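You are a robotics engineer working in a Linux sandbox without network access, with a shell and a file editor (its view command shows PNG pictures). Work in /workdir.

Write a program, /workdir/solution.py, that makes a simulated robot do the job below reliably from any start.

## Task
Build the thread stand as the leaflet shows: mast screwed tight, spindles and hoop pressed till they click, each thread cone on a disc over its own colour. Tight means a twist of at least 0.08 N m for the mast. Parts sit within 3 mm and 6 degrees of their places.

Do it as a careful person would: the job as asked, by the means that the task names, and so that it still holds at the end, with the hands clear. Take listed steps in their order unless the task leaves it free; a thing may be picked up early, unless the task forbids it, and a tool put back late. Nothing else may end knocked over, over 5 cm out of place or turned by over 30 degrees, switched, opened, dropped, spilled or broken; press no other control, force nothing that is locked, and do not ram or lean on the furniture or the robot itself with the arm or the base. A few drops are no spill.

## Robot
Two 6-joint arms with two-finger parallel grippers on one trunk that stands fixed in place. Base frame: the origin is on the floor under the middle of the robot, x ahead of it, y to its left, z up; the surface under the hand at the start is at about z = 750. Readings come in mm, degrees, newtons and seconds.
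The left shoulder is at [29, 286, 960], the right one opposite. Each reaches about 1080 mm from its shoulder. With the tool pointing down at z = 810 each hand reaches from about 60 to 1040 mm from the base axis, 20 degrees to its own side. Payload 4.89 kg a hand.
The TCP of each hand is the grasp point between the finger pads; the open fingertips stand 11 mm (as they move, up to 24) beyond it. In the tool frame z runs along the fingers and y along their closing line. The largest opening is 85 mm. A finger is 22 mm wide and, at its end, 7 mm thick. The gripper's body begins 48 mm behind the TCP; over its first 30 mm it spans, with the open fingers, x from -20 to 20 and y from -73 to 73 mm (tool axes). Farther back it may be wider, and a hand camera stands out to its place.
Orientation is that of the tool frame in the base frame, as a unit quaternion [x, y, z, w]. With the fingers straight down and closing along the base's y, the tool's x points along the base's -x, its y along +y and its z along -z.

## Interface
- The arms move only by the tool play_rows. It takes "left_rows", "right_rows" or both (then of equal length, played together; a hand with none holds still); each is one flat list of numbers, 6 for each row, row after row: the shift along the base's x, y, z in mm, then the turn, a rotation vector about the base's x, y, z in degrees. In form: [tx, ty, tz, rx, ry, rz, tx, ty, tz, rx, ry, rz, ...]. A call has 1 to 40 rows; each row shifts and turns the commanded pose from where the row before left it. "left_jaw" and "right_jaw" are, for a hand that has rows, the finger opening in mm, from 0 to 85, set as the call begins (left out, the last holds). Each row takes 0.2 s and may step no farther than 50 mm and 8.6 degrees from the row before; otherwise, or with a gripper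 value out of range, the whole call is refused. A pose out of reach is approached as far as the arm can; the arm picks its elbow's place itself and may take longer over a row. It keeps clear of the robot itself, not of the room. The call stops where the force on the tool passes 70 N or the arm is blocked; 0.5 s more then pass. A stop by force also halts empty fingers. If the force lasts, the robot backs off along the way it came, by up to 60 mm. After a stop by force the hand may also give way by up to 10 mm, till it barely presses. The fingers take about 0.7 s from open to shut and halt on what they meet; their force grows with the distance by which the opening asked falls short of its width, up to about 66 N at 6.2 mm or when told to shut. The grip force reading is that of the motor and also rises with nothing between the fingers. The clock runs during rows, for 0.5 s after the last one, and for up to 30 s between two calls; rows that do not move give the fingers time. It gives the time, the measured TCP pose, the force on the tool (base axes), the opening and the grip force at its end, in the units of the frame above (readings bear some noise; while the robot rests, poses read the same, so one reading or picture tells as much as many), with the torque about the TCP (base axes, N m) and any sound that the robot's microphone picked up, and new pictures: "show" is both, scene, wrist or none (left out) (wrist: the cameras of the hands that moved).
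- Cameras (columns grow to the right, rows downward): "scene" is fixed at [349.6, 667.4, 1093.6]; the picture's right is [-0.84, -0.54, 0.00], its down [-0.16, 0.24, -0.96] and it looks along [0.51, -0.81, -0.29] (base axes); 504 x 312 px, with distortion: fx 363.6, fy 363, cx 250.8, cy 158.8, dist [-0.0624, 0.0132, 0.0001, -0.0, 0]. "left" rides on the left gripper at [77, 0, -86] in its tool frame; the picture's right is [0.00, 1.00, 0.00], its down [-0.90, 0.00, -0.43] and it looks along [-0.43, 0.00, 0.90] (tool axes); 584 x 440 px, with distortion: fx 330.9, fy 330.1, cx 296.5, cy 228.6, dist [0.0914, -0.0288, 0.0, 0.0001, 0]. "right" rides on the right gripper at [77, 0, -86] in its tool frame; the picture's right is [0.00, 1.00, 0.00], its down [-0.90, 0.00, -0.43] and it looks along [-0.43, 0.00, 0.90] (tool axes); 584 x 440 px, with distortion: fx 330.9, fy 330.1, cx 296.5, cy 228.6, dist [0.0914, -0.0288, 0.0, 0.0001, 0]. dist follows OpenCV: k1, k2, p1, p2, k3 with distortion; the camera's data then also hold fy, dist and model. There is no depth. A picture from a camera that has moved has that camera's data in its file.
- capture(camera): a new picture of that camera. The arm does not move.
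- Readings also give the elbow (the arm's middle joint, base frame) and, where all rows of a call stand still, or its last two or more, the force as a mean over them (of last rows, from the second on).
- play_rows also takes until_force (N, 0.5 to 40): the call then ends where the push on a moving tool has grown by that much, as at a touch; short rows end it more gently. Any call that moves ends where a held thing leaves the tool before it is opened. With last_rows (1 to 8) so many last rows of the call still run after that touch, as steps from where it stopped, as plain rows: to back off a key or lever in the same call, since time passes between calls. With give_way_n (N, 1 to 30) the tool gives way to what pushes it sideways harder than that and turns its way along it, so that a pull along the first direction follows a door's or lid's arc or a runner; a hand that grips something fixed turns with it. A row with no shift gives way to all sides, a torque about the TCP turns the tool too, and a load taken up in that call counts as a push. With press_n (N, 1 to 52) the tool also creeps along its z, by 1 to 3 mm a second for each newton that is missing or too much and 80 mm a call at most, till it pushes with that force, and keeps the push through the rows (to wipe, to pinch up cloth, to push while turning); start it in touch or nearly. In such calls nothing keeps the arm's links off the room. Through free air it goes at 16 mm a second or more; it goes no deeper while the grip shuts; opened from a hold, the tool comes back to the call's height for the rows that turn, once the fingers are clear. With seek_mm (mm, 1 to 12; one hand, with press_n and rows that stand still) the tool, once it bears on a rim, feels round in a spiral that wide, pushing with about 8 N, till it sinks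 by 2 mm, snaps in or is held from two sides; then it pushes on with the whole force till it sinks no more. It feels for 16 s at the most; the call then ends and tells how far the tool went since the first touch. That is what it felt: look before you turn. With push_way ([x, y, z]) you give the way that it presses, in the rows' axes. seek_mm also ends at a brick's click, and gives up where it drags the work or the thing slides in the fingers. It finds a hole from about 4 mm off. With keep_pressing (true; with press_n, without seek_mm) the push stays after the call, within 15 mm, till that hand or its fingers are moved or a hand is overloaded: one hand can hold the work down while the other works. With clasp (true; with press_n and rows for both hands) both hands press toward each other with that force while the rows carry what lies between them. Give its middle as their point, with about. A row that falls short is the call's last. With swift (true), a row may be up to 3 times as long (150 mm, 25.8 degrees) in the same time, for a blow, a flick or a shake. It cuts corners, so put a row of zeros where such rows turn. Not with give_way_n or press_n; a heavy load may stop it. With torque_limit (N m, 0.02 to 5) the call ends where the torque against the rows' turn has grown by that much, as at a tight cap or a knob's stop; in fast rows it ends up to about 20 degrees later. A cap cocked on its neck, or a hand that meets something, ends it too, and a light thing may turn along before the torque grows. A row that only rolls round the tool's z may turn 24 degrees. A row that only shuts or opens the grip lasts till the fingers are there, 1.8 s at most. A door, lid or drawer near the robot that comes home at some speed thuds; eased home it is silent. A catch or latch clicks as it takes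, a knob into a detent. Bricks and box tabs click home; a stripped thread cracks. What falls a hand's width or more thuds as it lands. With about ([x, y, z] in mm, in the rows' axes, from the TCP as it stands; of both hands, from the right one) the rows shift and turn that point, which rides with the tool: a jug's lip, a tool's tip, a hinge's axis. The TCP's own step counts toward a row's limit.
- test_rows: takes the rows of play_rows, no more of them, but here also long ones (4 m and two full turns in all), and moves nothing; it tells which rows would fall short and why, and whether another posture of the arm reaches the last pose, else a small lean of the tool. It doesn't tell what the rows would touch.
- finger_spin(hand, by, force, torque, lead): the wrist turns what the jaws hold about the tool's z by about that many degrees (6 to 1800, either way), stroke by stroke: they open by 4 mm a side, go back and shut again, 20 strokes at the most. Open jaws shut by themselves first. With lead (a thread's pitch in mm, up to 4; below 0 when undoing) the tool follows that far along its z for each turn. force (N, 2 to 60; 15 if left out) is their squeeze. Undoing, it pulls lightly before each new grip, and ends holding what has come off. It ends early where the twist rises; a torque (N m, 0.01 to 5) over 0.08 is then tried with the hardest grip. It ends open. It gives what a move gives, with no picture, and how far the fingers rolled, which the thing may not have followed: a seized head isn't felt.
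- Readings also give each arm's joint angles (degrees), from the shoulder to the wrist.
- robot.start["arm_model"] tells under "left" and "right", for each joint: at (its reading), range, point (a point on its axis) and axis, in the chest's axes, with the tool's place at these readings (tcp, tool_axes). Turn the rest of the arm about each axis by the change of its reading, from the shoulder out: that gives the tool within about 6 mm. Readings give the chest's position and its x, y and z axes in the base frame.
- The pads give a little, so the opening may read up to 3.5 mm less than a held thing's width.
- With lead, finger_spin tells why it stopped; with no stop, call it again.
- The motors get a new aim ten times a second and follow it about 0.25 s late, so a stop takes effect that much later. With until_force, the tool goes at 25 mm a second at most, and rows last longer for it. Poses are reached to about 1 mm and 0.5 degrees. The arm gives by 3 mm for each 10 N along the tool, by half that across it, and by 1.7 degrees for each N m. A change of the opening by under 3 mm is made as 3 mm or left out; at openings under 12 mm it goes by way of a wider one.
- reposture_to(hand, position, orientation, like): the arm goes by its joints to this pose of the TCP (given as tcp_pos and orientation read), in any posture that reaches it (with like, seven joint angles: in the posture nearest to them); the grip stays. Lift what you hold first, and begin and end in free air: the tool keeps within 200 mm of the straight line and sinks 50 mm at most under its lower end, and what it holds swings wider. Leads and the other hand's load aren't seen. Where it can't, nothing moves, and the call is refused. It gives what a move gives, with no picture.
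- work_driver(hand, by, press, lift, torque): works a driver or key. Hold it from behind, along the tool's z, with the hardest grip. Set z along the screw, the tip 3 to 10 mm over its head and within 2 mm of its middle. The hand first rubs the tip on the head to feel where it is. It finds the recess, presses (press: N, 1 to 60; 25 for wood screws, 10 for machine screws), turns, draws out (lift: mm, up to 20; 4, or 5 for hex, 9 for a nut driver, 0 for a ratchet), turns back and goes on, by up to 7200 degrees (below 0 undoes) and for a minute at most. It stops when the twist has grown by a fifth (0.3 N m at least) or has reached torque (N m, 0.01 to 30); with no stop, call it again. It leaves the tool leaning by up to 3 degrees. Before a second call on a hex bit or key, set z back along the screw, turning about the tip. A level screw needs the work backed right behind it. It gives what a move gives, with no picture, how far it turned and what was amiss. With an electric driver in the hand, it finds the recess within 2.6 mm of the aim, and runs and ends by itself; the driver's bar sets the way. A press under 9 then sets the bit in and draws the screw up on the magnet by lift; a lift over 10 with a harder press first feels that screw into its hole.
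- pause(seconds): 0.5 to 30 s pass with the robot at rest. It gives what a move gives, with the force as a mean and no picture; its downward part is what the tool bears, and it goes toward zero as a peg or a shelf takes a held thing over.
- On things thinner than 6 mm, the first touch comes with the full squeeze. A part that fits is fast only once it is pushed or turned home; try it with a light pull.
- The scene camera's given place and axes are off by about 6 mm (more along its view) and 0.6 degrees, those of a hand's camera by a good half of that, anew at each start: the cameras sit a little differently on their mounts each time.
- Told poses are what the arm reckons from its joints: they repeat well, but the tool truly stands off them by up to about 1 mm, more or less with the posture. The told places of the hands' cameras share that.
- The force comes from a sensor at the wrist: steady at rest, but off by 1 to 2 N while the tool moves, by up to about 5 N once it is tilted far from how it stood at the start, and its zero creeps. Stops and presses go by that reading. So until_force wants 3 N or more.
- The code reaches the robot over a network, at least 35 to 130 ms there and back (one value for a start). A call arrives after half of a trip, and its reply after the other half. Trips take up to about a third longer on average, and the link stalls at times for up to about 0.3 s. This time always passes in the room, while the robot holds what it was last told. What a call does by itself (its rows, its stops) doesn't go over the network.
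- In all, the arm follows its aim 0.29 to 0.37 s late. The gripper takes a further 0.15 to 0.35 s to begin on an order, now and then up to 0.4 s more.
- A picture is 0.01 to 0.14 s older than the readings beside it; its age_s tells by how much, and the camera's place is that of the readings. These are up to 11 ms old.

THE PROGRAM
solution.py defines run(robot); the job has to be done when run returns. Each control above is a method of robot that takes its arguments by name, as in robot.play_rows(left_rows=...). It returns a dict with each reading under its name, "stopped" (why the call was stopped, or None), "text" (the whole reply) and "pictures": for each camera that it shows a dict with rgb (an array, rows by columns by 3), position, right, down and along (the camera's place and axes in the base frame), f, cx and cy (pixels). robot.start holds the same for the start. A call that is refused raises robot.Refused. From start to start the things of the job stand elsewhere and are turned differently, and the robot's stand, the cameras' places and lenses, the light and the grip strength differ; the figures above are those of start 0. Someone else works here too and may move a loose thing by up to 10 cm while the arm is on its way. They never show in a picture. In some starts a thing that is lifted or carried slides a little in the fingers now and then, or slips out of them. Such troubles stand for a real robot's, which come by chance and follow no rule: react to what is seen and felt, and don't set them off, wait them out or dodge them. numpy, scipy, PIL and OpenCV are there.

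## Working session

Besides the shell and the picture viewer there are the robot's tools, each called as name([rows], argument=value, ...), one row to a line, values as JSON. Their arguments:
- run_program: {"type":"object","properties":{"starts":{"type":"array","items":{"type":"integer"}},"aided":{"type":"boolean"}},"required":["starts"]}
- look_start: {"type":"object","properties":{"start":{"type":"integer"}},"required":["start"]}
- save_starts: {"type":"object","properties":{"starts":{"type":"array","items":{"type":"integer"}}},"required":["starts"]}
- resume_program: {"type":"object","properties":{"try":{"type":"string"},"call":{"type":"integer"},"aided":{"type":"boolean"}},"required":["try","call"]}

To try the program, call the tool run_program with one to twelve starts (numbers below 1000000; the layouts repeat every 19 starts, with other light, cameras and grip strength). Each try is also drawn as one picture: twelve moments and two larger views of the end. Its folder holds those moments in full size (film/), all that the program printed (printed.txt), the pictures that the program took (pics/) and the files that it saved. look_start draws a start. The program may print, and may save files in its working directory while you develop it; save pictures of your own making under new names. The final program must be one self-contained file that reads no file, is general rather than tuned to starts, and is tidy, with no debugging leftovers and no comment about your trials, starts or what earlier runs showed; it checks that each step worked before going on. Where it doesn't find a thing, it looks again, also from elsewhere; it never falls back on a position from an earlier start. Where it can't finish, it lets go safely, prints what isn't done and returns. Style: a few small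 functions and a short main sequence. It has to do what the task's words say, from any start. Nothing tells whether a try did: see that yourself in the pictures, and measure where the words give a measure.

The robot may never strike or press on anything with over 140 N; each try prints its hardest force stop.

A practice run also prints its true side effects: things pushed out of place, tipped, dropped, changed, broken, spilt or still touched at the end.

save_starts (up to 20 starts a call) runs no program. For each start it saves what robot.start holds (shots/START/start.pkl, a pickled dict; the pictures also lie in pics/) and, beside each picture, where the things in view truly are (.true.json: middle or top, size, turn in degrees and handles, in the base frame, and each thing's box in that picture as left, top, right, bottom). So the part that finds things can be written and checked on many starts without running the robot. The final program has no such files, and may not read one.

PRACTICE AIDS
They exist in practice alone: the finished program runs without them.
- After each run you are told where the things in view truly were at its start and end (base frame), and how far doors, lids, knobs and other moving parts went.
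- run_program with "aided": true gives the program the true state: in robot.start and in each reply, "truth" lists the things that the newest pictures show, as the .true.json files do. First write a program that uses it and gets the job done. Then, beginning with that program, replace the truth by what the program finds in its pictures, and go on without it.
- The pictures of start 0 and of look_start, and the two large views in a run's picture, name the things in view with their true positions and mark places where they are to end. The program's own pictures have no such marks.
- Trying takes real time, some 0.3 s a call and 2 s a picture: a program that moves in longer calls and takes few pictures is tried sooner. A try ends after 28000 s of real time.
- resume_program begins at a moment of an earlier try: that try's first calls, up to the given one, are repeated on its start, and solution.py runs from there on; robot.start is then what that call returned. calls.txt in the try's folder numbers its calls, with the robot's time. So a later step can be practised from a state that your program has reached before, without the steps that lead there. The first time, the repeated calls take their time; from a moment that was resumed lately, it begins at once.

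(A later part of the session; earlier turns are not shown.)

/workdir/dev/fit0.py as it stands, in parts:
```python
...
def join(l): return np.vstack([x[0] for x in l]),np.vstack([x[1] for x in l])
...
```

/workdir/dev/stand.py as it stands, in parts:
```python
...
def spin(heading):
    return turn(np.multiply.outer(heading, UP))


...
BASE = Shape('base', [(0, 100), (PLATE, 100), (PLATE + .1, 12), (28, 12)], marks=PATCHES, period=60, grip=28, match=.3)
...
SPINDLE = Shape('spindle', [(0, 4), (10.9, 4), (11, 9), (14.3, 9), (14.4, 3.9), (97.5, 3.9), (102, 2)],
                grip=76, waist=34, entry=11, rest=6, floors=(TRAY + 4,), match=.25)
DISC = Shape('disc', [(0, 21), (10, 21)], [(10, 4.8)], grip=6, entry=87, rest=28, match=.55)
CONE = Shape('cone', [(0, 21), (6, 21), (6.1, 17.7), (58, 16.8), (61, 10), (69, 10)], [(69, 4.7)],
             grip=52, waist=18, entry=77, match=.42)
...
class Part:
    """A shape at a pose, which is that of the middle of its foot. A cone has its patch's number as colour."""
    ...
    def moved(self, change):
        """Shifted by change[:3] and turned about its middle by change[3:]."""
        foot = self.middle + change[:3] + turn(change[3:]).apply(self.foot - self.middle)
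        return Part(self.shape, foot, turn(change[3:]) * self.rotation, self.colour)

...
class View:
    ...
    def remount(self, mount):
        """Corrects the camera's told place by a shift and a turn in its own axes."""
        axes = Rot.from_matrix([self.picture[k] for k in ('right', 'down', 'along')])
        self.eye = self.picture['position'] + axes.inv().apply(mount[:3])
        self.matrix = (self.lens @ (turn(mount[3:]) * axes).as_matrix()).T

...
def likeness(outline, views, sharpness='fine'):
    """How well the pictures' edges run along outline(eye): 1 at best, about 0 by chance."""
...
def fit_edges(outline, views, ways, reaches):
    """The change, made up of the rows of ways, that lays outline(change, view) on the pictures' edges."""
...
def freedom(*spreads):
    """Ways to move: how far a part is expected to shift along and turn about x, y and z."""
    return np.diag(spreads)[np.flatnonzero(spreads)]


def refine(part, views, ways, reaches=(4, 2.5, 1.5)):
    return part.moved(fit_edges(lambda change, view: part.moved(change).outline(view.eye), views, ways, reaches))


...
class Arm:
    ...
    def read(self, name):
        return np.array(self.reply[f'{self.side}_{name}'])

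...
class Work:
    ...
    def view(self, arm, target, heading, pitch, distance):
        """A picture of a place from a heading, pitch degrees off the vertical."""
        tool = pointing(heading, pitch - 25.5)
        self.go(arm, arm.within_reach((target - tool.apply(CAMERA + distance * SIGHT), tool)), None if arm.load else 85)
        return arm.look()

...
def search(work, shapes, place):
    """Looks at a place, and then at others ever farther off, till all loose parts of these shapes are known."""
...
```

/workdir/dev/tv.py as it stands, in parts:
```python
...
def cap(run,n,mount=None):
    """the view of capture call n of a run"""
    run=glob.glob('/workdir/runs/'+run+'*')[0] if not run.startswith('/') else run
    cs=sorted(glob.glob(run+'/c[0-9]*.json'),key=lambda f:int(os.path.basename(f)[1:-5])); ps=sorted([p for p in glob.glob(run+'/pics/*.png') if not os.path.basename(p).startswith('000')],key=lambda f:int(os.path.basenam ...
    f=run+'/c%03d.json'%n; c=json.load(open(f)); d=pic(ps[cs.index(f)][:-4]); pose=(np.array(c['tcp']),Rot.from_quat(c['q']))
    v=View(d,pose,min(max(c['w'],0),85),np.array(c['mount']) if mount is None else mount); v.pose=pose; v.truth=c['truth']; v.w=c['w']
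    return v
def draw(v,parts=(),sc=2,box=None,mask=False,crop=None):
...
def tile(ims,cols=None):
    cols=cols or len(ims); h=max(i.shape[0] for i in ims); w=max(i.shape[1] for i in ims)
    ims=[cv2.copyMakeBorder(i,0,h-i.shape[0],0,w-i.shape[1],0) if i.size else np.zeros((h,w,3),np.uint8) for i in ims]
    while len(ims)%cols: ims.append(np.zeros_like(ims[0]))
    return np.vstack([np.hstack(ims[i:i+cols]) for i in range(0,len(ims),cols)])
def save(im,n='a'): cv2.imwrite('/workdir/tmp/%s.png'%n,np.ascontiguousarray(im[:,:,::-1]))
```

```bash
cd /workdir; cat > /tmp/x.py <<'E'
from tv import *
a=cap('017_start73',218); b=cap('017_start59',int(sys.argv[1]))
save(tile([draw(a,[Part(DISC,[699.7,249.4,758])],1.3,mask=True),draw(b,[],1.3,mask=True)]))
E
dev/v 017_start59 'PRINT.*cone is not where' 0 6 60 200 | grep -v "rows=[0-9]* \(jaw=85.0 \)\?\["; for n in disc cone spindle mast hoop; do echo $n $(grep -h "^recheck $n" runs/017*/log.txt | sed 's/.* m\([0-9.]*\).*/\1/' | sort | head -12); done
```

```text
 #452 t1286 l rows=23 jaw=49.8 [803.3 9.3 849.9] h-88 l16 F [0.5 0.3 0.5] w 49.9 0.1 
#453 recheck cone0[822.6 37.0 773.8] l96 h-51 err[-0.6 -0.2 2.1] d[-0.3 -0.0] m0.45 
#455 is_seen False cone0[824.0 36.9 773.8] l96 h-51 err[0.8 -0.3 2.1] m0.31 [0.35, 0.1, 0.43, 0.37]
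PRINT Trying again: the cone is not where it was.
 #456 t1294 l rows=6 jaw=65.9 [820.4 17.2 781.9] h-88 l16 F [0.0 0.1 0.5] w 66.1 0.1 
#460 find_base base[672.5 -99.6 750.3] l0 h-0 err[0.5 0.4 0.3] m0.35 (0.6s)
#466 is_seen False cone0[735.0 -100.4 792.5] l1 h-0 err[32.7 54.6 1.0] m-0.01 [0.14, -0.06, -0.09, -0.12]
is_seen False cone0[735.0 -100.4 792.5] l1 h-0 err[32.7 54.6 1.0] m-0.01 [0.14, -0.06, -0.09, -0.12]
is_on False 
#473 find_parts cone 0/1
 (2.6s)
#480 find_parts cone 0/1
 (2.4s)
#487 find_parts cone 0/1
 (2.5s)
#494 find_parts cone 0/1
 (2.5s)
#501 find_parts cone 0/1
 (2.5s)
disc 0.45 0.49 0.51 0.52 0.54 0.55 0.56 0.56 0.56 0.57 0.58 0.59
cone 0.43 0.45 0.45 0.48 0.51 0.56 0.58 0.61 0.61 0.62 0.62 0.62
spindle 0.38 0.39 0.41 0.42 0.42 0.43 0.44 0.45 0.45 0.46 0.47 0.49
mast 0.48 0.50 0.53 0.53 0.57 0.58 0.59 0.61 0.61 0.61 0.62 0.62
hoop 0.68 0.70 0.71 0.71 0.72 0.75 0.75 0.77 0.77 0.78 0.79 0.80
```

```bash
cd /workdir; dev/py /tmp/x.py 455; dev/v 017_start59 'PRINT.*cone is not where' 0 0 200 200 | grep -v "rows=[0-9]* \(jaw=85.0 \)\?\[" | sed -n '16,75p' | cut -c1-170
```

```text
 (2.5s)
#508 find_parts cone 0/1
 (2.8s)
#515 find_parts cone 0/1
 (2.7s)
#522 find_parts cone 0/1
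 (2.7s)
#529 find_parts cone 0/1
 (2.5s)
#536 find_parts cone 0/1
 (2.6s)
#542 find_parts cone 0/1
 (2.5s)
PRINT Trying again: there is no cone to be had.
#546 find_base base[672.6 -99.7 750.2] l0 h-0 err[0.6 0.3 0.2] m0.36 
#552 is_seen False cone0[734.6 -101.3 790.7] l2 h-0 err[33.1 53.6 -0.8] m-0.01 [0.13, -0.07, 0.01, -0.11]
is_seen False cone0[734.6 -101.3 790.7] l2 h-0 err[33.1 53.6 -0.8] m-0.01 [0.13, -0.07, 0.01, -0.11]
is_on False 
#558 find_parts cone 0/1
 (2.7s)
#564 find_parts cone 0/1
 (2.7s)
#570 find_parts cone 0/1
 (11.1s)
#576 find_parts cone 0/1
 (2.8s)
#582 find_parts cone 0/1
 (6.2s)
#588 find_parts cone 0/1
 (5.3s)
#594 find_parts cone 1/1
 cone0[826.8 37.0 769.4] l91 h112 err[0.8 -0.5 0.8] m0.57 (8.3s)
plan cone0[826.8 37.0 769.4] l91 h112 err[0.8 -0.5 0.8] -> left held [-18.0 -0.0 11.2] t90 side 
 #596 t1660 l rows=26 jaw=49.8 [805.8 19.3 847.5] h88 l15 F [0.9 -0.1 0.2] w 49.9 0.1 
#597 recheck cone0[825.8 37.2 769.4] l91 h112 err[-0.1 -0.2 0.8] d[-1.0 0.2] m0.45 
#599 recheck cone0[825.8 37.3 769.4] l91 h112 err[-0.2 -0.2 0.8] d[-0.1 0.1] m0.43 
 #600 t1667 l rows=6 jaw=23.8 [822.0 18.5 779.6] h88 l15 F [0.0 -0.3 0.5] w 35.7 49.8 
 #603 t1678 r rows=23 jaw=49.8 [613.9 -99.7 1118.6] h-90 l45 F [0.3 2.0 0.9] w 50.5 0.0 
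 #605 t1687 r rows=6 jaw=23.8 [613.4 -22.7 1040.7] h-90 l45 F [-2.4 1.3 1.5] w 33.9 43.3 
 #606 t1689 l rows=6 jaw=49.8 [612.9 18.2 1016.9] h91 l45 F [2.3 -0.8 -0.8] w 49.9 0.1 
```

View /workdir/tmp/a.png

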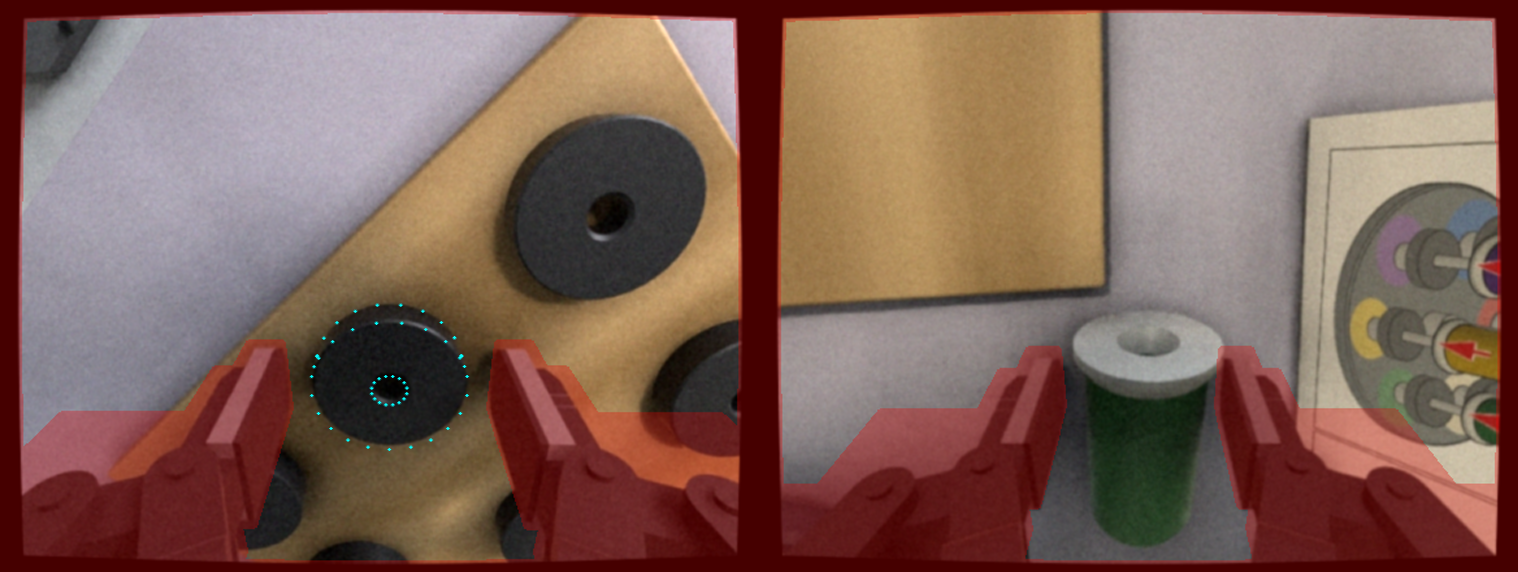

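```bash
cd /workdir; grep -H "^calibrate" runs/017*/log.txt | sed 's/runs.017_//; s/.log.txt:calibrate base//; s/ \+/ /g'; cat > dev/e1.py <<'E'
import re,glob,sys,numpy as np
np.set_printoptions(precision=1,suppress=True,floatmode='fixed',linewidth=200)
for f in sorted(glob.glob('/workdir/runs/%s*/log.txt'%sys.argv[1])):
    L=open(f).read().split('\n'); out={}
    for i,l in enumerate(L):
        m=re.match(r'(recheck|check_base|fit_load|find_base)\b.*?(base|disc|cone|spindle)\d?\[.*err\[(.*?)\]',l)
        if m:
            e=np.array(m.group(3).split(),float); h=[re.search(r't\d+ ([lr]) ',x) for x in L[max(i-6,0):i]]; h=[x.group(1) for x in h if x]
            if np.abs(e).max()<8 and h and m.group(1) in('check_base','recheck') and m.group(2) in('base','disc'): out.setdefault((m.group(1)[:5],h[-1]),[]).append(e)
    print(f.split('/')[-2][4:],*['%s %s±%s'%(k[0]+k[1],np.mean(v,0),np.std(v,0)) for k,v in sorted(out.items())])
E
dev/py dev/e1.py 017
```

```text
start58[718.1 33.4 749.4] l0 h30 err[ 0.1 0.4 -0.6] [-1.27, 0.04, -2.84, 0.27, -0.11, 0.14] m0.84 m0.82 m0.87 m0.80 (0.8s)
start58[716.7 34.7 749.1] l0 h29 err[-1.3 1.7 -0.9] [-0.52, 1.0, 0.13, 0.1, -0.62, 0.16] m0.83 m0.79 m0.85 m0.77 (0.7s)
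start59[719.9 -99.4 750.1] l0 h3 err[0.9 0.6 0.1] [-2.08, -1.59, 6.28, -0.04, 0.18, -0.28] m0.86 m0.85 m0.89 m0.82 (1.0s)
start59[ 719.9 -100.2 750.6] l0 h4 err[ 0.9 -0.2 0.6] [1.75, -3.19, -6.33, 0.16, 0.18, -0.11] m0.81 m0.78 m0.79 m0.73 (1.2s)
start61[754.2 62.7 750.0] l0 h-10 err[ 1.2 -0.3 0.0] [-1.01, -3.2, -6.41, 0.28, -0.56, -0.22] m0.87 m0.85 m0.88 m0.82 (0.7s)
start61[752.8 63.0 751.3] l0 h-9 err[-0.2 0.0 1.3] [0.53, -0.15, -4.19, -0.2, -0.44, 0.26] m0.90 m0.87 m0.92 m0.86 (0.7s)
start64[787.3 29.2 750.6] l0 h29 err[ 0.3 -0.8 0.6] [0.21, 0.82, -0.25, 0.19, -0.38, -0.1] m0.91 m0.88 m0.90 m0.83 (0.6s)
start64[787.1 30.0 750.8] l0 h29 err[0.1 0.0 0.8] [2.17, 0.67, 3.74, -0.22, -0.24, 0.0] m0.90 m0.84 m0.91 m0.84 (0.8s)
start67[877.2 10.7 748.8] l0 h27 err[-0.8 0.7 -1.2] [4.17, -2.03, 0.25, 0.31, 0.12, -0.48] m0.85 m0.80 m0.80 m0.77 (1.0s)
start67[878.1 11.1 750.3] l0 h27 err[0.1 1.1 0.3] [2.88, -1.53, -3.48, 0.11, 0.1, 0.08] m0.80 m0.78 m0.79 m0.79 (0.8s)
start70[ 835.7 -102.7 749.4] l0 h-30 err[ 0.7 -0.7 -0.6] [-2.33, 0.07, 0.39, 0.19, -0.86, 0.03] m0.92 m0.88 m0.92 m0.85 (0.7s)
start70[ 835.0 -102.8 750.4] l0 h-31 err[-0.0 -0.8 0.4] [2.54, 3.81, 1.1, -0.03, 0.1, 0.27] m0.81 m0.80 m0.78 m0.81 (0.6s)
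start71[886.2 -84.6 750.1] l0 h22 err[-0.8 -1.6 0.1] [-1.19, -1.64, -7.05, -0.36, -0.06, -0.14] m0.92 m0.86 m0.90 m0.84 (1.0s)
start71[887.2 -83.9 751.3] l0 h23 err[ 0.2 -0.9 1.3] [-1.09, -2.01, -6.84, 0.28, 0.71, 0.14] m0.89 m0.87 m0.78 m0.89 (0.6s)
start73[878.8 15.7 749.9] l0 h26 err[-0.2 0.7 -0.1] [2.35, 1.42, 8.73, -0.17, -0.22, 0.1] m0.84 m0.78 m0.80 m0.75 (0.8s)
start73[879.3 13.5 747.7] l0 h26 err[ 0.3 -1.5 -2.3] [-0.57, 1.67, 8.17, 0.01, 0.26, 0.01] m0.81 m0.79 m0.80 m0.80 (0.8s)
start58 checkl [-1.2  1.2 -1.0]±[0.3 0.3 0.2] checkr [ 0.4  0.0 -1.0]±[0.5 0.4 0.3] rechel [-2.3  1.0  0.0]±[0.6 0.7 0.0]
start59 checkl [0.3 0.0 0.6]±[0.2 0.1 0.2] checkr [0.2 1.0 0.5]±[0.2 0.3 0.2] rechel [0.8 0.0 0.0]±[0.3 0.4 0.0] recher [0.3 1.6 0.0]±[0.1 0.4 0.0]
start61 checkl [-0.2 -0.9  1.3]±[0.4 0.3 0.2] checkr [ 1.4 -0.8 -0.3]±[0.3 0.3 0.3] rechel [ 0.7 -0.6  0.1]±[0.4 0.6 0.3]
start64 checkl [-0.1 -0.2  0.8]±[0.1 0.2 0.2] checkr [ 0.3 -1.0  0.3]±[0.3 0.2 0.5] rechel [0.7 0.0 0.0]±[0.3 0.5 0.0]
start67 checkl [0.6 1.5 0.2]±[0.0 0.0 0.0] checkr [-1.0  1.3 -1.4]±[0.4 0.3 0.1]
start70 checkl [-0.3 -0.8  0.5]±[0.3 0.1 0.3] checkr [ 0.0 -1.4 -1.3]±[0.6 0.4 0.4] rechel [ 0.1 -0.4  0.0]±[0.3 0.2 0.0]
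start71 checkl [0.2 0.1 0.9]±[0.3 0.3 0.2] checkr [-0.6 -0.4  0.1]±[0.4 0.3 0.2] rechel [-0.0  0.7  0.0]±[0.3 0.4 0.0]
start73 checkl [ 0.5 -0.6 -1.9]±[0.1 0.4 0.3] checkr [-0.5  1.6 -0.1]±[0.5 0.1 0.2] rechel [-0.0 -0.6 -1.7]±[0.7 0.6 1.4]
```

```bash
cd /workdir; cat > dev/e2.py <<'E'
from tv import *
import re
for run in sys.argv[1:]:
  L=open('/workdir/runs/%s/log.txt'%run).read().split('\n'); pics=[]; cal=[]; rech=[]; side=None
  for l in L:
    m=re.search(r'#(\d+) picture',l)
    if m: pics.append(int(m.group(1)))
    m=re.search(r't\d+ ([lr]) ',l)
    if m: side=m.group(1)
    m=re.match(r'calibrate base\[(.*?)\] l0 h(-?\d+)',l)
    if m: cal.append((side,pics[-4:],Part(BASE,np.array(m.group(1).split(),float),spin(float(m.group(2))))))
    m=re.match(r'(?:recheck|is_seen False) (disc|cone|spindle)\d?\[(.*?)\] l0',l)
    if m and float(m.group(2).split()[2])<765: rech.append((side,pics[-1],{'disc':DISC,'cone':CONE,'spindle':SPINDLE}[m.group(1)],np.array(m.group(2).split(),float)))
  for side,ns,b in cal:
    out=[]
    for z in (.5,0):
        V=[cap(run,n,np.zeros(6)) for n in ns]; base=Part(BASE,[*b.foot[:2],750],b.rotation)
        def outline(change, view):
            view.remount(change[6:]); return base.moved(change[:6]).outline(view.eye)
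        ch=fit_edges(outline,V,freedom(10,10,z,0,0,5,8,8,12,1,1,1),(9,6,3,2,1.5))
        R=[r for r in rech if r[0]==side][:16]; M=[];F=[]
        for _,n,sh,f in R:
            v=cap(run,n,ch[6:]); f=np.r_[f[:2],sh.floors[0]]; p=refine(Part(sh,f),[v],freedom(2,2,0,0,0,0)); M.append(likeness(p.outline,[v])); F.append(p.foot[:2])
        d=np.linalg.norm(np.array(F[0:len(F)//2*2:2])-F[1::2],axis=1) if F else [0]
        out.append('z%.1f mount %s m %.2f min %.2f d %.2f'%(ch[2],ch[6:9].round(1),np.mean(M or [0]),min(M or [0]),np.median(d)))
    print(run[4:],side,' | '.join(out))
E
dev/py dev/e2.py 017_start73 017_start58 017_start61 017_start71 017_start67
```

```text
start73 r z-0.2 mount [2.4 1.4 8.7] m 0.48 min 0.38 d 0.24 | z0.0 mount [2.3 1.5 8.6] m 0.47 min 0.38 d 0.27
start73 l z-2.3 mount [-0.6  1.7  8.2] m 0.57 min 0.34 d 0.39 | z0.0 mount [0.8 1.4 6.5] m 0.65 min 0.48 d 0.50
start58 r z-0.6 mount [-1.3  0.  -2.9] m 0.55 min 0.49 d 0.38 | z0.0 mount [-1.3 -0.5 -3.3] m 0.54 min 0.49 d 0.38
start58 l z-0.9 mount [-0.5  1.   0.1] m 0.71 min 0.56 d 0.37 | z0.0 mount [-0.7  0.3 -0.6] m 0.72 min 0.58 d 0.41
start61 r z0.0 mount [-1.  -3.3 -6.4] m 0.52 min 0.42 d 0.53 | z0.0 mount [-1.  -3.2 -6.4] m 0.52 min 0.42 d 0.53
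start61 l z1.3 mount [ 0.5 -0.2 -4.2] m 0.78 min 0.66 d 0.60 | z0.0 mount [ 0.6  0.9 -3.2] m 0.79 min 0.69 d 0.69
start71 r z0.1 mount [-1.2 -1.6 -7. ] m 0.57 min 0.52 d 0.35 | z0.0 mount [-1.2 -1.6 -7. ] m 0.58 min 0.52 d 0.35
start71 l z0.0 mount [-2.6 -0.9 -5.9] m 0.82 min 0.59 d 77.83 | z0.0 mount [-2.6 -0.9 -5.9] m 0.82 min 0.59 d 77.82
start67 r z-1.2 mount [ 4.1 -2.   0.2] m 0.56 min 0.48 d 0.40 | z0.0 mount [ 3.7 -1.8 -0.6] m 0.56 min 0.48 d 0.20
start67 l z0.3 mount [ 2.9 -1.5 -3.5] m 0.00 min 0.00 d 0.00 | z0.0 mount [ 2.7 -1.5 -3.3] m 0.00 min 0.00 d 0.00
```

```bash
cd /workdir; for s in 59 71 73; do echo "== $s"; dev/v 017_start$s 'PRINT.*does not click' 0 16 0 190 | grep -v "^#[0-9]* \(check\|fit\)"; done; echo; dev/v 017_start71 'PRINT.*met something' 0 5 0 200
```

```text
== 59
 #80 t382 r rows=3 [740.9 -97.7 857.7] h41 l1 F [-0.4 3.9 -1.8] w 8.1 50.0 
lower True 
 #81 t385 r rows=6 jaw=23.8 [740.8 -97.7 857.7] h41 l1 F [0.5 0.3 0.2] w 24.4 0.1 
 #82 t387 r rows=6 [741.8 -100.9 928.7] h41 l0 F [0.0 0.2 0.1] w 24.4 0.1 
 #83 t390 r rows=11 jaw=0.0 [736.4 -99.0 923.3] h-1 l0 F [0.2 0.1 0.5] w 0.0 36.5 
 #84 t393 r uf=5 rows=14 [736.3 -99.1 895.9] h-1 l0 F [-0.3 0.2 1.7] w 0.0 36.2 ["row 12: touch; the commanded pose now lies on the row's line, as far along as the tool got"]
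 #85 t396 r press_n=30 rows=16 [738.4 -98.0 895.1] h-0 l1 F [-0.5 0.8 28.4] w 0.0 40.2 
 #86 t398 r rows=3 [737.5 -98.4 895.3] h-0 l0 F [0.5 0.8 11.8] w 0.0 39.4 
 #87 t399 r rows=3 [736.8 -98.7 895.6] h-0 l0 F [0.7 0.2 6.0] w 0.0 40.2 
 #88 t403 r press_n=41 rows=16 [737.9 -97.8 894.7] h-0 l1 F [-4.0 -0.6 41.9] w 0.0 40.0 
 #89 t404 r rows=3 [737.4 -98.3 895.1] h-0 l1 F [0.7 0.8 17.3] w 0.0 39.4 
 #90 t406 r rows=3 [736.5 -98.3 895.0] h-0 l0 F [0.5 0.0 11.9] w 0.0 39.7 
 #91 t410 r press_n=52 rows=16 [737.4 -97.5 894.3] h-0 l1 F [-6.7 -1.3 51.9] w 0.0 40.2 
 #92 t411 r rows=3 [735.6 -98.4 893.2] h-0 l1 F [-0.2 0.6 24.0] w 0.0 40.1 
 #93 t412 r rows=3 [735.4 -98.2 893.2] h-0 l0 F [0.4 0.5 15.5] w 0.0 39.7 
 #94 t414 r rows=3 [733.9 -98.8 915.1] h-0 l0 F [0.5 0.0 0.1] w 0.0 36.6 
PRINT Trying again: the spindle does not click.
== 71
 #93 t419 r rows=3 [692.3 -9.5 859.1] h-53 l1 F [-3.0 -4.0 0.8] w 8.0 51.9 
lower True 
 #94 t422 r rows=6 jaw=23.8 [692.3 -9.5 859.1] h-53 l1 F [0.0 -0.5 0.9] w 23.6 0.1 
 #95 t424 r rows=6 [695.0 -7.0 929.9] h-53 l0 F [0.2 -1.5 -0.5] w 23.6 0.1 
 #96 t429 r rows=21 jaw=0.0 [692.6 -14.2 922.7] h37 l0 F [-0.4 -1.1 0.6] w 0.0 41.7 
 #97 t432 r uf=5 rows=14 [692.9 -14.2 897.3] h37 l0 F [0.4 -0.7 1.8] w 0.0 41.9 ["row 12: touch; the commanded pose now lies on the row's line, as far along as the tool got"]
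 #98 t436 r press_n=30 rows=16 [694.4 -12.5 895.8] h37 l1 F [0.3 0.1 29.6] w 0.0 41.5 
 #99 t438 r rows=3 [693.8 -13.0 896.2] h37 l1 F [0.4 -0.3 13.1] w 0.0 41.8 
 #100 t439 r rows=3 [693.1 -13.5 896.3] h37 l0 F [0.4 -0.3 6.3] w 0.0 41.5 
 #101 t443 r press_n=41 rows=16 [695.5 -12.0 895.1] h37 l1 F [-0.7 -0.8 41.3] w 0.0 42.0 
 #102 t445 r rows=3 [693.6 -13.2 895.9] h37 l1 F [0.6 0.1 18.5] w 0.0 41.8 
 #103 t446 r rows=3 [693.9 -13.8 896.0] h37 l1 F [0.3 0.3 11.5] w 0.0 41.5 
 #104 t450 r press_n=52 rows=16 [696.2 -12.7 894.9] h37 l1 F [-1.1 -3.6 51.5] w 0.0 41.6 
 #105 t452 r rows=3 [694.2 -13.8 894.1] h36 l1 F [0.8 -1.6 25.2] w 0.0 42.1 
 #106 t453 r rows=3 [693.8 -14.0 894.1] h36 l1 F [1.4 -1.2 16.7] w 0.0 41.8 
 #107 t454 r rows=3 [691.7 -15.0 915.4] h36 l0 F [-0.6 -1.2 0.4] w 0.0 41.9 
PRINT Trying again: the spindle does not click.
== 73
 #82 t393 r rows=6 jaw=23.8 [798.8 40.4 856.8] h-9 l1 F [0.2 0.9 -0.3] w 23.5 0.0 
 #83 t395 r rows=6 [799.2 41.9 927.1] h-9 l1 F [0.4 0.8 -0.3] w 23.5 0.0 
 #84 t398 r rows=11 jaw=0.0 [793.9 42.7 922.1] h34 l0 F [0.4 0.6 0.5] w 0.0 39.0 
 #85 t401 r uf=5 rows=14 [793.1 42.2 897.0] h34 l0 F [0.1 0.6 1.3] w 0.0 39.5 ["row 11: touch; the commanded pose now lies on the row's line, as far along as the tool got"]
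 #86 t405 r press_n=30 rows=16 [795.0 43.0 896.1] h34 l1 F [1.8 0.8 29.3] w 0.0 39.1 
 #87 t406 r rows=3 [794.5 42.7 896.5] h34 l1 F [0.7 1.4 14.7] w 0.0 39.9 
 #88 t407 r rows=3 [794.1 42.7 896.7] h34 l0 F [0.8 1.6 6.6] w 0.0 39.3 
 #89 t411 r press_n=41 rows=16 [795.4 43.9 895.6] h34 l1 F [-0.6 1.0 40.6] w 0.0 39.6 
 #90 t413 r rows=3 [794.5 43.3 896.0] h34 l1 F [0.9 1.2 23.4] w 0.0 39.4 
 #91 t414 r rows=3 [793.7 42.9 896.0] h34 l1 F [0.6 1.3 13.3] w 0.0 39.5 
 #92 t416 r rows=3 [793.7 42.9 896.1] h34 l0 F [0.1 1.3 9.7] w 0.0 39.4 
 #93 t420 r press_n=52 rows=16 [794.7 44.7 895.0] h34 l2 F [-3.7 1.4 52.4] w 0.0 39.8 
 #94 t421 r rows=3 [794.4 43.7 895.3] h34 l1 F [0.9 1.3 28.1] w 0.0 39.2 
 #95 t422 r rows=3 [793.4 43.1 895.7] h34 l1 F [0.4 0.7 18.8] w 0.0 39.5 
 #96 t424 r rows=3 [793.5 43.1 895.9] h34 l1 F [0.1 0.8 13.9] w 0.0 39.7 
 #97 t425 r rows=3 [792.1 42.6 917.9] h34 l0 F [-0.1 1.0 -0.6] w 0.0 39.6 
PRINT Trying again: the spindle does not click.

plan disc[700.6 149.9 758.0] l0 h-0 err[0.6 -0.1 0.0] -> left held [0.8 -0.0 24.6] t8 
 #233 t821 l rows=18 jaw=58.0 [688.2 149.6 851.8] h2 l8 F [-1.0 -0.4 1.2] w 58.1 0.1 
#234 recheck disc[700.5 150.4 758.0] l0 h-0 err[0.5 0.4 0.0] d[-0.1 0.5] m0.83 
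 #235 t826 l uf=5 rows=20 [697.2 150.4 786.7] h2 l8 F [-0.4 -0.4 1.0] w 58.1 0.1 ["row 20: touch; the commanded pose now lies on the row's line, as far along as the tool got"]
PRINT Trying again: the hand met something on its way to the disc.
```

```bash
cd /workdir; for s in 59 71 73; do echo "== $s"; dev/v 017_start$s 'PRINT.*does not click' 0 0 32 190 | grep  "press_n\|uf=\|PRINT\|plan\|heard"| head -7; done; echo; dev/v 017_start73 'PRINT.*does not click' 0 21 0 190 | head -6; grep -h "press_n" runs/017*/log.txt | grep -v seek | sed 's/ \+/ /g' | awk '{print $5,$9,$10,$NF}' | tr -d "[]'" | tr '\n' ';' | cut -c1-2500
```

```text
== 59
PRINT Trying again: the spindle does not click.
 #106 t440 r uf=5 rows=14 [736.4 -100.2 893.3] h-1 l0 F [-0.1 0.3 1.4] w 0.0 37.6 ["row 12: touch; the commanded pose now lies on the row's line, as far along as the tool got"]
 #107 t444 r press_n=30 rows=16 [737.1 -100.0 892.9] h-1 l0 F [-5.0 -0.7 31.2] w 0.0 38.2 
 #110 t450 r press_n=41 rows=16 [736.9 -99.7 892.4] h-1 l1 F [-5.2 -2.6 40.9] w 0.0 38.4 
 #111 t452 r rows=3 [736.0 -100.5 892.6] h-1 l1 F [0.3 0.5 16.1] w 0.0 38.0 ['heard: snap']
plan spindle[665.8 -299.0 762.0] l0 h0 err[-0.2 0.0 0.0] -> right held [-0.0 0.0 88.5] t0 
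 #116 t462 r uf=5 rows=20 [666.9 -298.7 850.6] h-48 l0 F [0.2 0.6 0.7] w 24.1 0.0 
== 71
PRINT Trying again: the spindle does not click.
 #119 t480 r uf=5 rows=14 [692.4 -15.3 894.3] h37 l0 F [-0.1 -0.9 1.7] w 0.0 41.5 ["row 13: touch; the commanded pose now lies on the row's line, as far along as the tool got"]
 #120 t484 r press_n=30 rows=16 [694.1 -14.8 893.8] h37 l1 F [0.0 -2.4 31.4] w 0.0 41.4 
 #123 t491 r press_n=41 rows=16 [695.2 -15.6 893.3] h36 l2 F [-0.8 -5.1 40.7] w 0.0 41.9 
 #124 t493 r rows=3 [693.7 -15.8 893.4] h36 l1 F [-0.6 -1.5 16.9] w 0.0 42.0 ['heard: snap']
plan spindle[810.0 -349.4 762.0] l0 h0 err[-1.0 -1.4 0.0] -> right held [-0.0 0.0 88.5] t0 
 #129 t507 r uf=5 rows=20 [810.6 -349.4 850.7] h-88 l0 F [-0.3 -0.3 0.2] w 23.9 0.1 
== 73
PRINT Trying again: the spindle does not click.
 #110 t458 l uf=5 rows=14 [793.6 39.0 894.7] h4 l0 F [-0.1 0.2 0.7] w 0.0 38.8 ["row 11: touch; the commanded pose now lies on the row's line, as far along as the tool got"]
 #111 t462 l press_n=30 rows=16 [795.5 38.4 893.9] h3 l1 F [-0.2 1.1 30.9] w 0.0 38.8 
 #114 t468 l press_n=41 rows=16 [794.6 38.2 892.3] h4 l1 F [-4.5 0.9 40.9] w 0.0 39.0 
 #117 t475 l press_n=52 rows=16 [794.3 38.0 890.7] h4 l2 F [-6.6 2.3 51.9] w 0.0 39.5 ['heard: snap']
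plan spindle[804.4 -202.5 762.0] l0 h0 err[-0.6 0.5 0.0] -> right held [-0.0 0.0 88.5] t0 

 #78 t369 r rows=6 [794.0 42.2 872.9] h-8 l0 F [0.4 0.9 -0.1] w 7.9 48.6 
 #79 t371 r uf=5 rows=9 [793.2 41.9 862.4] h-9 l1 F [0.2 0.3 -0.1] w 7.9 48.7 ["row 7: touch; the commanded pose now lies on the row's line, as far along as the tool got"]
 #80 t389 r press_n=21.9 seek_mm=4 rows=16 [798.4 41.6 857.8] h-9 l1 F [-5.5 1.6 7.8] w 7.9 49.4 ['the right tool went since the first touch: [5.3, -0.7, -4.3]']
 #81 t390 r rows=3 [798.4 41.4 857.8] h-9 l1 F [-1.9 2.9 2.3] w 7.9 48.4 
lower True 
 #82 t393 r rows=6 jaw=23.8 [798.8 40.4 856.8] h-9 l1 F [0.2 0.9 -0.3] w 23.5 0.0 
press_n=30 891.5 h-1 snap;press_n=30 998.9 h-0 47.8;press_n=41 997.9 h-0 snap;press_n=30 895.1 h-0 40.2;press_n=41 894.7 h-0 40.0;press_n=52 894.3 h-0 40.2;press_n=30 -100.0 892.9 38.2;press_n=41 892.4 h-1 38.4;press_n=30 891.8 h10 snap;press_n=30 891.4 h-10 snap;press_n=30 891.9 h-0 snap;press_n=30 -152.7 891.7 snap;press_n=30 998.8 h-1 39.9;press_n=41 997.8 h-1 snap;press_n=30 895.3 h2 40.7;press_n=41 891.9 h2 snap;press_n=30 891.6 h-9 snap;press_n=30 892.1 h-17 snap;press_n=30 891.9 h1 snap;press_n=30 892.1 h1 snap;press_n=30 998.1 h1 snap;press_n=30 892.3 h34 snap;press_n=30 895.5 h4 48.2;press_n=41 895.2 h4 48.1;press_n=52 893.6 h4 48.2;press_n=30 892.9 h4 snap;press_n=30 892.2 h-36 snap;press_n=30 999.0 h4 50.1;press_n=41 997.9 h4 snap;press_n=30 892.2 h33 snap;press_n=30 810.5 h3 38.0;press_n=41 809.3 h3 37.5;press_n=52 809.2 h3 38.0;press_n=30 810.4 h3 26.8;press_n=41 809.5 h3 26.9;press_n=52 809.2 h3 27.1;press_n=30 810.1 h3 37.4;press_n=41 809.5 h3 38.0;press_n=52 809.2 h3 37.9;press_n=30 809.9 h3 26.4;press_n=41 809.5 h3 36.8;press_n=52 809.2 h3 27.0;press_n=30 810.1 h3 37.6;press_n=41 809.5 h3 38.0;press_n=52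 809.3 h3 37.9;press_n=30 810.4 h3 38.0;press_n=41 809.3 h3 37.9;press_n=52 809.2 h3 37.7;press_n=30 810.3 h3 34.2;press_n=41 809.5 h3 34.8;press_n=52 809.3 h3 35.1;press_n=30 892.1 h-3 snap;press_n=30 891.7 h-3 snap;press_n=30 999.0 h-3 54.1;press_n=41 998.0 h-3 snap;press_n=30 895.8 h37 41.5;press_n=41 895.1 h37 42.0;press_n=52 894.9 h37 41.6;press_n=30 893.8 h37 41.4;press_n=41 893.3 h36 41.9;press_n=30 892.0 h-3 snap;press_n=30 -106.8 892.1 snap;press_n=30 999.3 h-4 41.7;press_n=41 998.3 h-4 snap;press_n=30 896.1 h34 39.1;press_n=41 895.6 h34 39.6;press_n=52 895.0 h34 39.8;press_n=30 893.9 h3 38.8;press_n=41 892.3 h4 39.0;press_n=52 890.7 h4 snap;press_n=30 892.0 h4 snap;press_n=30 892.2 h4 snap;press_n=30 892.4 h-36 snap;
```

```bash
cd /workdir; dev/v 017_start71 'PRINT.*met something' 0 0 30 170 | grep -v "rows=[0-9]* \(jaw=85.0 \)\?\[\|is_seen" | head -14; dev/v 017_start64 'PRINT.*cone slipped' 0 3 36 190 | grep -v "rows=[0-9]* jaw=85.0 \[\|is_seen"; dev/v 017_start71 'PRINT.*has slid' 0 3 16 190 | grep -v "rows=[0-9]* jaw=85.0 \[\|is_seen"
```

```text
PRINT Trying again: the hand met something on its way to the disc.
 #236 t828 l rows=6 jaw=74.1 [697.2 150.4 786.8] h2 l8 F [-0.5 -0.9 1.0] w 74.9 0.1 
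#240 find_base base[688.9 -79.5 749.2] l0 h27 err[-0.1 -1.5 -0.8] m0.71 (1.0s)
is_on False 
#253 find_parts disc 5/5
 disc[707.9 94.6 758.0] l0 h0 err[0.9 -0.4 0.0] m0.86
 disc[773.1 80.8 758.0] l0 h0 err[1.1 -1.2 0.0] m0.85
 disc[706.2 236.5 758.0] l0 h0 err[1.2 -0.5 0.0] m0.85
 disc[773.4 217.3 758.0] l0 h-0 err[1.4 -0.7 0.0] m0.83
 disc[773.3 149.1 758.0] l0 h-0 err[1.3 -0.9 0.0] m0.82 (7.6s)
plan disc[706.2 236.5 758.0] l0 h0 err[1.2 -0.5 0.0] -> left held [1.7 -0.0 25.9] t16 (0.8s)
 #254 t879 l rows=14 jaw=58.0 [698.0 213.2 851.1] h71 l16 F [-0.6 -0.2 1.2] w 58.1 0.0 
recheck cone5[756.9 182.4 758.0] l0 h0 err[1.9 0.4 0.5] d[0.6 -0.1] m0.65 
 #396 t1142 l rows=6 jaw=23.8 [756.6 182.6 822.1] h-1 l0 F [0.4 -0.3 0.3] w 34.4 54.8 
 #397 t1144 l rows=5 [756.5 182.6 866.3] h-1 l0 F [0.2 -0.4 -0.7] w 23.6 0.1 ['row 5: the held thing left the tool']
PRINT Trying again: the cone slipped out of the fingers.
 #398 t1146 l rows=6 jaw=39.6 [756.5 182.6 866.4] h-1 l0 F [0.1 -0.5 -0.8] w 39.6 0.0 
 #399 t1148 l rows=6 [756.5 182.5 935.9] h-1 l0 F [0.1 -0.1 -0.8] w 39.6 0.2 
#401 find_base base[727.1 26.7 750.1] l0 h34 err[0.1 -0.3 0.1] m0.44 (0.7s)
is_on False 
#413 find_parts cone 1/1
 cone5[754.8 182.1 758.0] l0 h0 err[0.8 0.1 0.5] m0.72 (2.9s)
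plan cone5[754.8 182.1 758.0] l0 h0 err[0.8 0.1 0.5] -> left held [0.0 -0.0 63.2] t0 
 #414 t1182 l rows=15 jaw=49.8 [754.4 181.2 891.2] h6 l0 F [0.1 -0.3 -0.1] w 50.0 0.1 
#415 recheck cone5[755.2 181.9 758.0] l0 h0 err[1.2 -0.1 0.5] d[0.4 -0.2] m0.76 
 #416 t1187 l uf=5 rows=20 [755.7 182.1 821.8] h6 l0 F [0.0 -0.1 0.3] w 50.0 0.2 
#417 recheck cone5[755.8 182.1 758.0] l0 h0 err[1.8 0.1 0.5] d[0.6 0.2] m0.63 
 #418 t1189 l rows=6 jaw=23.8 [755.7 182.2 822.1] h6 l0 F [0.0 -0.2 0.6] w 34.4 53.6 
 #419 t1191 l rows=5 [755.6 182.3 866.1] h6 l0 F [0.6 0.0 -1.4] w 34.4 53.6 
#420 fit_load n1 gain 0.00 d[1.4 -0.0 0.5] sw1.5 [0.77, 0.56, 0.46, 0.58] cone5[754.7 181.9 801.8] l1 h-0 err[1.4 0.1 0.3] (0.8s)
 #421 t1195 l rows=13 [784.5 -1.8 951.2] h30 l0 F [0.0 -0.1 -1.4] w 34.4 53.6 
#422 fit_load n1 gain 0.00 d[0.9 0.0 -0.0] sw1.0 [0.63, 0.5, 0.65, 0.55] cone5[783.5 -2.1 887.4] l1 h23 err[1.2 0.2 -0.1] (0.7s)
 #134 t518 r rows=24 [634.1 -44.5 884.9] h8 l0 F [0.0 -0.6 0.7] w 8.0 51.4 
#135 fit_load n1 gain 0.14 d[0.7 -0.5 2.5] sw0.5 [0.56, 0.34, 0.34, 0.33] spindle[634.3 -45.2 793.7] l0 h96 err[1.7 0.0 -2.3] (0.8s)
PRINT Trying again: the spindle has slid in the fingers.
 #136 t526 r rows=26 [811.4 -350.5 901.0] h-88 l0 F [-0.3 -1.0 1.4] w 8.0 52.0 
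#137  #138 t528 r rows=6 [811.1 -349.0 931.1] h-88 l0 F [-0.8 -0.9 0.1] w 8.0 51.8 
#139  #140 t530 r rows=6 [810.8 -349.3 960.7] h-89 l0 F [0.5 -0.8 0.2] w 8.0 52.2 
#141 fit_load n3 gain 0.00 d[-0.0 -0.0 0.5] sw0.0 [0.77, 0.19, 0.41, 0.36] spindle[810.8 -350.0 871.5] l0 h-0 err[-0.2 -2.0 -0.5] (2.3s)
 #142 t538 r rows=23 [635.1 -43.4 885.3] h9 l0 F [-0.4 -0.7 0.9] w 8.0 51.8 
#143 check_base True base[688.4 -78.5 750.3] l0 h27 err[-0.6 -0.5 0.3] m0.79 
hover rest [634.2 -43.4 861.5] 
 #144 t540 r rows=6 [634.2 -43.7 874.4] h8 l0 F [-0.8 -0.6 0.6] w 8.0 52.0 
 #145 t542 r uf=5 rows=9 [633.9 -43.7 866.8] h8 l0 F [-0.2 -0.9 1.9] w 8.0 51.3 ["row 6: touch; the commanded pose now lies on the row's line, as far along as the tool got"]
 #146 t559 r press_n=23.1 seek_mm=4 rows=16 [633.8 -45.1 866.3] h8 l1 F [0.3 3.2 6.3] w 8.0 52.2 ['the right tool went since the first touch: [-0.4, -1.4, -0.5]']
 #147 t561 r rows=3 [633.7 -45.1 866.3] h8 l1 F [0.9 0.8 4.5] w 8.0 52.0 
lower False 
```

```bash
cd /workdir; cat > dev/e3.py <<'E'
import re,glob,sys,numpy as np
for f in sorted(glob.glob('/workdir/runs/%s*/log.txt'%sys.argv[1])):
    L=open(f).read().split('\n'); out={}; name=None
    for i,l in enumerate(L):
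        m=re.match(r'plan ([a-z]+)',l)
        if m: name=m.group(1)
        m=re.match(r'hover rest \[(.*?)\]',l)
        if m:
            z=float(m.group(1).split()[2]); h=None
            for x in L[i+1:i+30]:
                k=re.search(r'until_force=5 rows=\d+ \[(.*?)\]',x)
                if k and h is None: h='%.1f'%(float(k.group(1).split()[2])-z)+('' if 'changed by' in x else 'n')
                if x.startswith('lower'): h=(h or '')+('' if 'True' in x else '!'); break
            out.setdefault(name,[]).append(h)
    print(f.split('/')[-2][4:],*['%s: %s'%(k[0],' '.join(map(str,v))) for k,v in out.items() if k!='disc' or any('n' not in x for x in v)],sep=' | ')
E
dev/py dev/e3.py 017; dev/v 017_start71 'lower False' 0 0 22 170 | grep -v "rows=[0-9]* \[" | head
```

```text
start58 | m: 0.8 | s: 2.8 2.1 0.7 3.2 0.6 1.7 | d: -5.4n -6.4n 60.4! 61.1! 61.3! -6.2n -5.8n -5.7n 60.0! 61.5! 61.4! 61.9! -5.8n | c: 1.8 4.1 0.9 5.7 70.9! 0.7 1.3 | h: 9.2! 10.7! 10.7! 10.1! 1.4
start59 | m: -0.9 | s: 0.0 -0.4 -0.2 1.0 -1.2 -1.6 | d: -5.8n 58.6! 58.6! 59.1! 58.2! -6.0n -6.1n -6.1n -6.1n -5.9n | c: 0.1 -1.5 -0.5 -0.4 -0.1 71.1! 1.3 | h: -0.3
start61 | m: -0.1 | s: 2.1 1.8 0.9 0.1 2.1 | d: -5.8n -6.1n -6.3n -5.5n 58.0! -5.6n -6.5n | c: -0.9 -0.4 -0.8 -1.0 -0.8 -1.2 | h: 8.6! 8.9! 11.4! 11.2! 1.6
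start64 | m: -0.5 | s: 4.1 5.4 2.7 0.6 -1.0 | d: -6.4n -5.2n -6.1n -6.3n 58.6! -5.6n 59.0! -6.1n | c: 0.3 0.0 -3.8n! -3.3 -0.3 -0.4 5.6 | h: 7.8! 8.8! 11.0! 10.8! 1.4
start67 | m: 2.5 | s: 1.4 7.0
start70 | m: 0.7 | s: 1.8 1.8 5.7 2.2 -0.7 | c: 0.6 0.1 -0.1 -0.2 -0.2 -4.2 | h: 10.0! 9.5! 11.5! 11.8! 1.6
start71 | m: -0.2 | s: 1.8 1.8 5.3! 0.9 4.5 -0.5 -0.9 | c: -0.3 0.1 -1.0 -0.5 -0.7 -0.8 | h: 0.4
start73 | m: 0.3 | s: 2.6 5.1 1.9 -0.1 2.4 -0.9 | d: -5.8n 60.8! 61.1! 61.4! -5.7n -6.3n 61.5! -6.0n 46.3
lower False 
#154 fit_load n3 gain 0.18 d[4.7 0.5 -2.1] sw3.5 [0.65, 0.22, 0.37, 0.43] spindle[810.7 -345.5 873.1] l3 h-0 err[1.1 -1.6 1.0] (2.2s)
#156 check_base True base[688.4 -78.5 750.2] l0 h27 err[-0.6 -0.5 0.2] m0.79 
hover rest [633.7 -44.0 859.4] 
lower True 
 #161 t606 r rows=6 jaw=23.8 [634.0 -40.0 858.7] h8 l3 F [-0.2 -1.4 1.0] w 23.6 0.0 
 #163 t611 r rows=7 jaw=0.0 [635.0 -42.8 921.3] h-3 l0 F [-0.2 -0.8 1.0] w 0.0 41.9 
```

```bash
cd /workdir; grep -n "^def " old/src_014/f_job.py | tr '\n' ' '; sed -n '/^def check_load/,/^def press_home/p' old/src_014/f_job.py; sed -n '/^def check_base/,/^def search/p' old/src_014/f_job.py
```

```text
48:def seek_base(work, arm): 65:def measure_base(work, arm): 78:def check_base(work, arm, view): 88:def search(work, shapes, first): 107:def tool_for(part, held, angle=0): 113:def awkwardness(arm, poses, opening, cloud, rise): 124:def best_grasp(arm, part, tilt, cloud): 140:def best_placing(arm, held, goal, cloud): 147:def plan(work, part, goals): 159:def recheck(part, view): 167:def take(work, arm, part, held): 184:def check_load(arm, view): 197:def hover(work, arm, seat): 213:def lower(arm, rest, is_home=lambda arm: True): 233:def let_go(arm, back=70): 240:def press_home(work, arm, seat): 254:def thread_bites(arm): 262:def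 screw_tight(work, arm, seat): 278:def mount(work, part, seat): 301:def confirm(work, arm, seat): 306:def draw_base_near(work): 325:def seats(work): 333:def recover(work, shape, place): 347:def mount_next(work, todo): 364:def run(robot): def check_load(arm, view):
    """Measures how far the load has slid down in the fingers; False if it is not to be made out."""
    held, (x, y, _) = arm.held, arm.pose[1].as_matrix().T
    steps = grid(np.arange(-2, min(60, held.shape.height), .7), [-.7, 0, .7], [-.7, 0, .7])
    feet = held.foot + steps @ [-UP, x, y]
    match = likeness(lambda eye: held.shape.outline(feet, np.tile(held.axis, (len(feet), 1)), eye, ends=True), [view])
    best = np.argmax(match - .003 * steps[:, 0])
    arm.note = steps[best], match[best], match[steps[:, 0] < 2.5].max(), match[steps[:, 0] > 2.5].max()
    if match[best] > .3 and steps[best, 0] > 2.5:
        arm.load = held.moved(np.r_[-steps[best, 0] * UP, 0, 0, 0]).carried(inverse(arm.pose))
    return match[best] > .3


def hover(work, arm, seat):
    """Brings the load just over its seat, checks load and base, and gives the tool pose at which it will rest."""
    shape = seat.shape
    for _ in range(4):
        goal = seat.moved(np.r_[shape.rest * UP, 0, 0, 0]).carried(work.base.pose)
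        cost, angle = best_placing(arm, arm.load, goal, work.cloud())
        if cost == np.inf:
            raise Trouble(f'there is no room to put the {shape.name} on')
        arm.travel(raised(tool_for(goal, arm.load, angle), shape.entry - shape.rest + 20), work.cloud())
        view = arm.look()
        check_load(arm, view)
        if check_base(work, arm, view):
            return tool_for(seat.moved(np.r_[shape.rest * UP, 0, 0, 0]).carried(work.base.pose), arm.load, angle)
        raise Trouble('the base is not where it was')


def lower(arm, rest, is_home=lambda arm: True):
    """Lowers the load till it rests; where it meets a rim instead, it tries again a little to each side."""
    shape, unloaded = arm.load.shape, arm.read('ft_force')
    above = shape.entry - shape.rest
    for shift in np.vstack([np.zeros(3), circle(0, 1.3, 4)[0]]):
        aim = rest[0] + shift, rest[1]
        arm.move(raised(aim, above + 6), raised(aim, above + 5))
        for _ in range(3):
            arm.feel(raised(aim, -3), step=3 if above < 20 else 4.5)
            height = arm.pose[0][2] - rest[0][2]
            if not 2.5 < height < above - 5:
                break
            arm.relax(unloaded)
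            aim = np.r_[arm.pose[0][:2], rest[0][2]], rest[1]
        if height < (5 if shape is MAST else 3) and is_home(arm):
            return
        arm.move(raised(arm.pose, above + 6 - height))
    raise Trouble(f'the {shape.name} does not go on')


def let_go(arm, back=70):
    """Opens the fingers and draws them away."""
    opening, arm.load = (arm.load.shape.width if arm.load else arm.opening) + PLAY, None
    arm.jaw(opening)
    arm.move(arm.within_reach(backed(arm.pose, back)), step=20)


def press_home(work, arm, seat):
def check_base(work, arm, view):
    """Fits the base anew in a picture; False if it is no longer where it was."""
    for part in [part.carried(work.base.pose) for part in work.mounted] + ([arm.held] if arm.load else []):
        view.hide(part.cloud())
    base = refine(work.base, [view], freedom(3, 3, 1, 0, 0, 1))
    if is_seen(base, [view]):
        work.base = base
    return work.base is base


def search(work, shapes, first):
```

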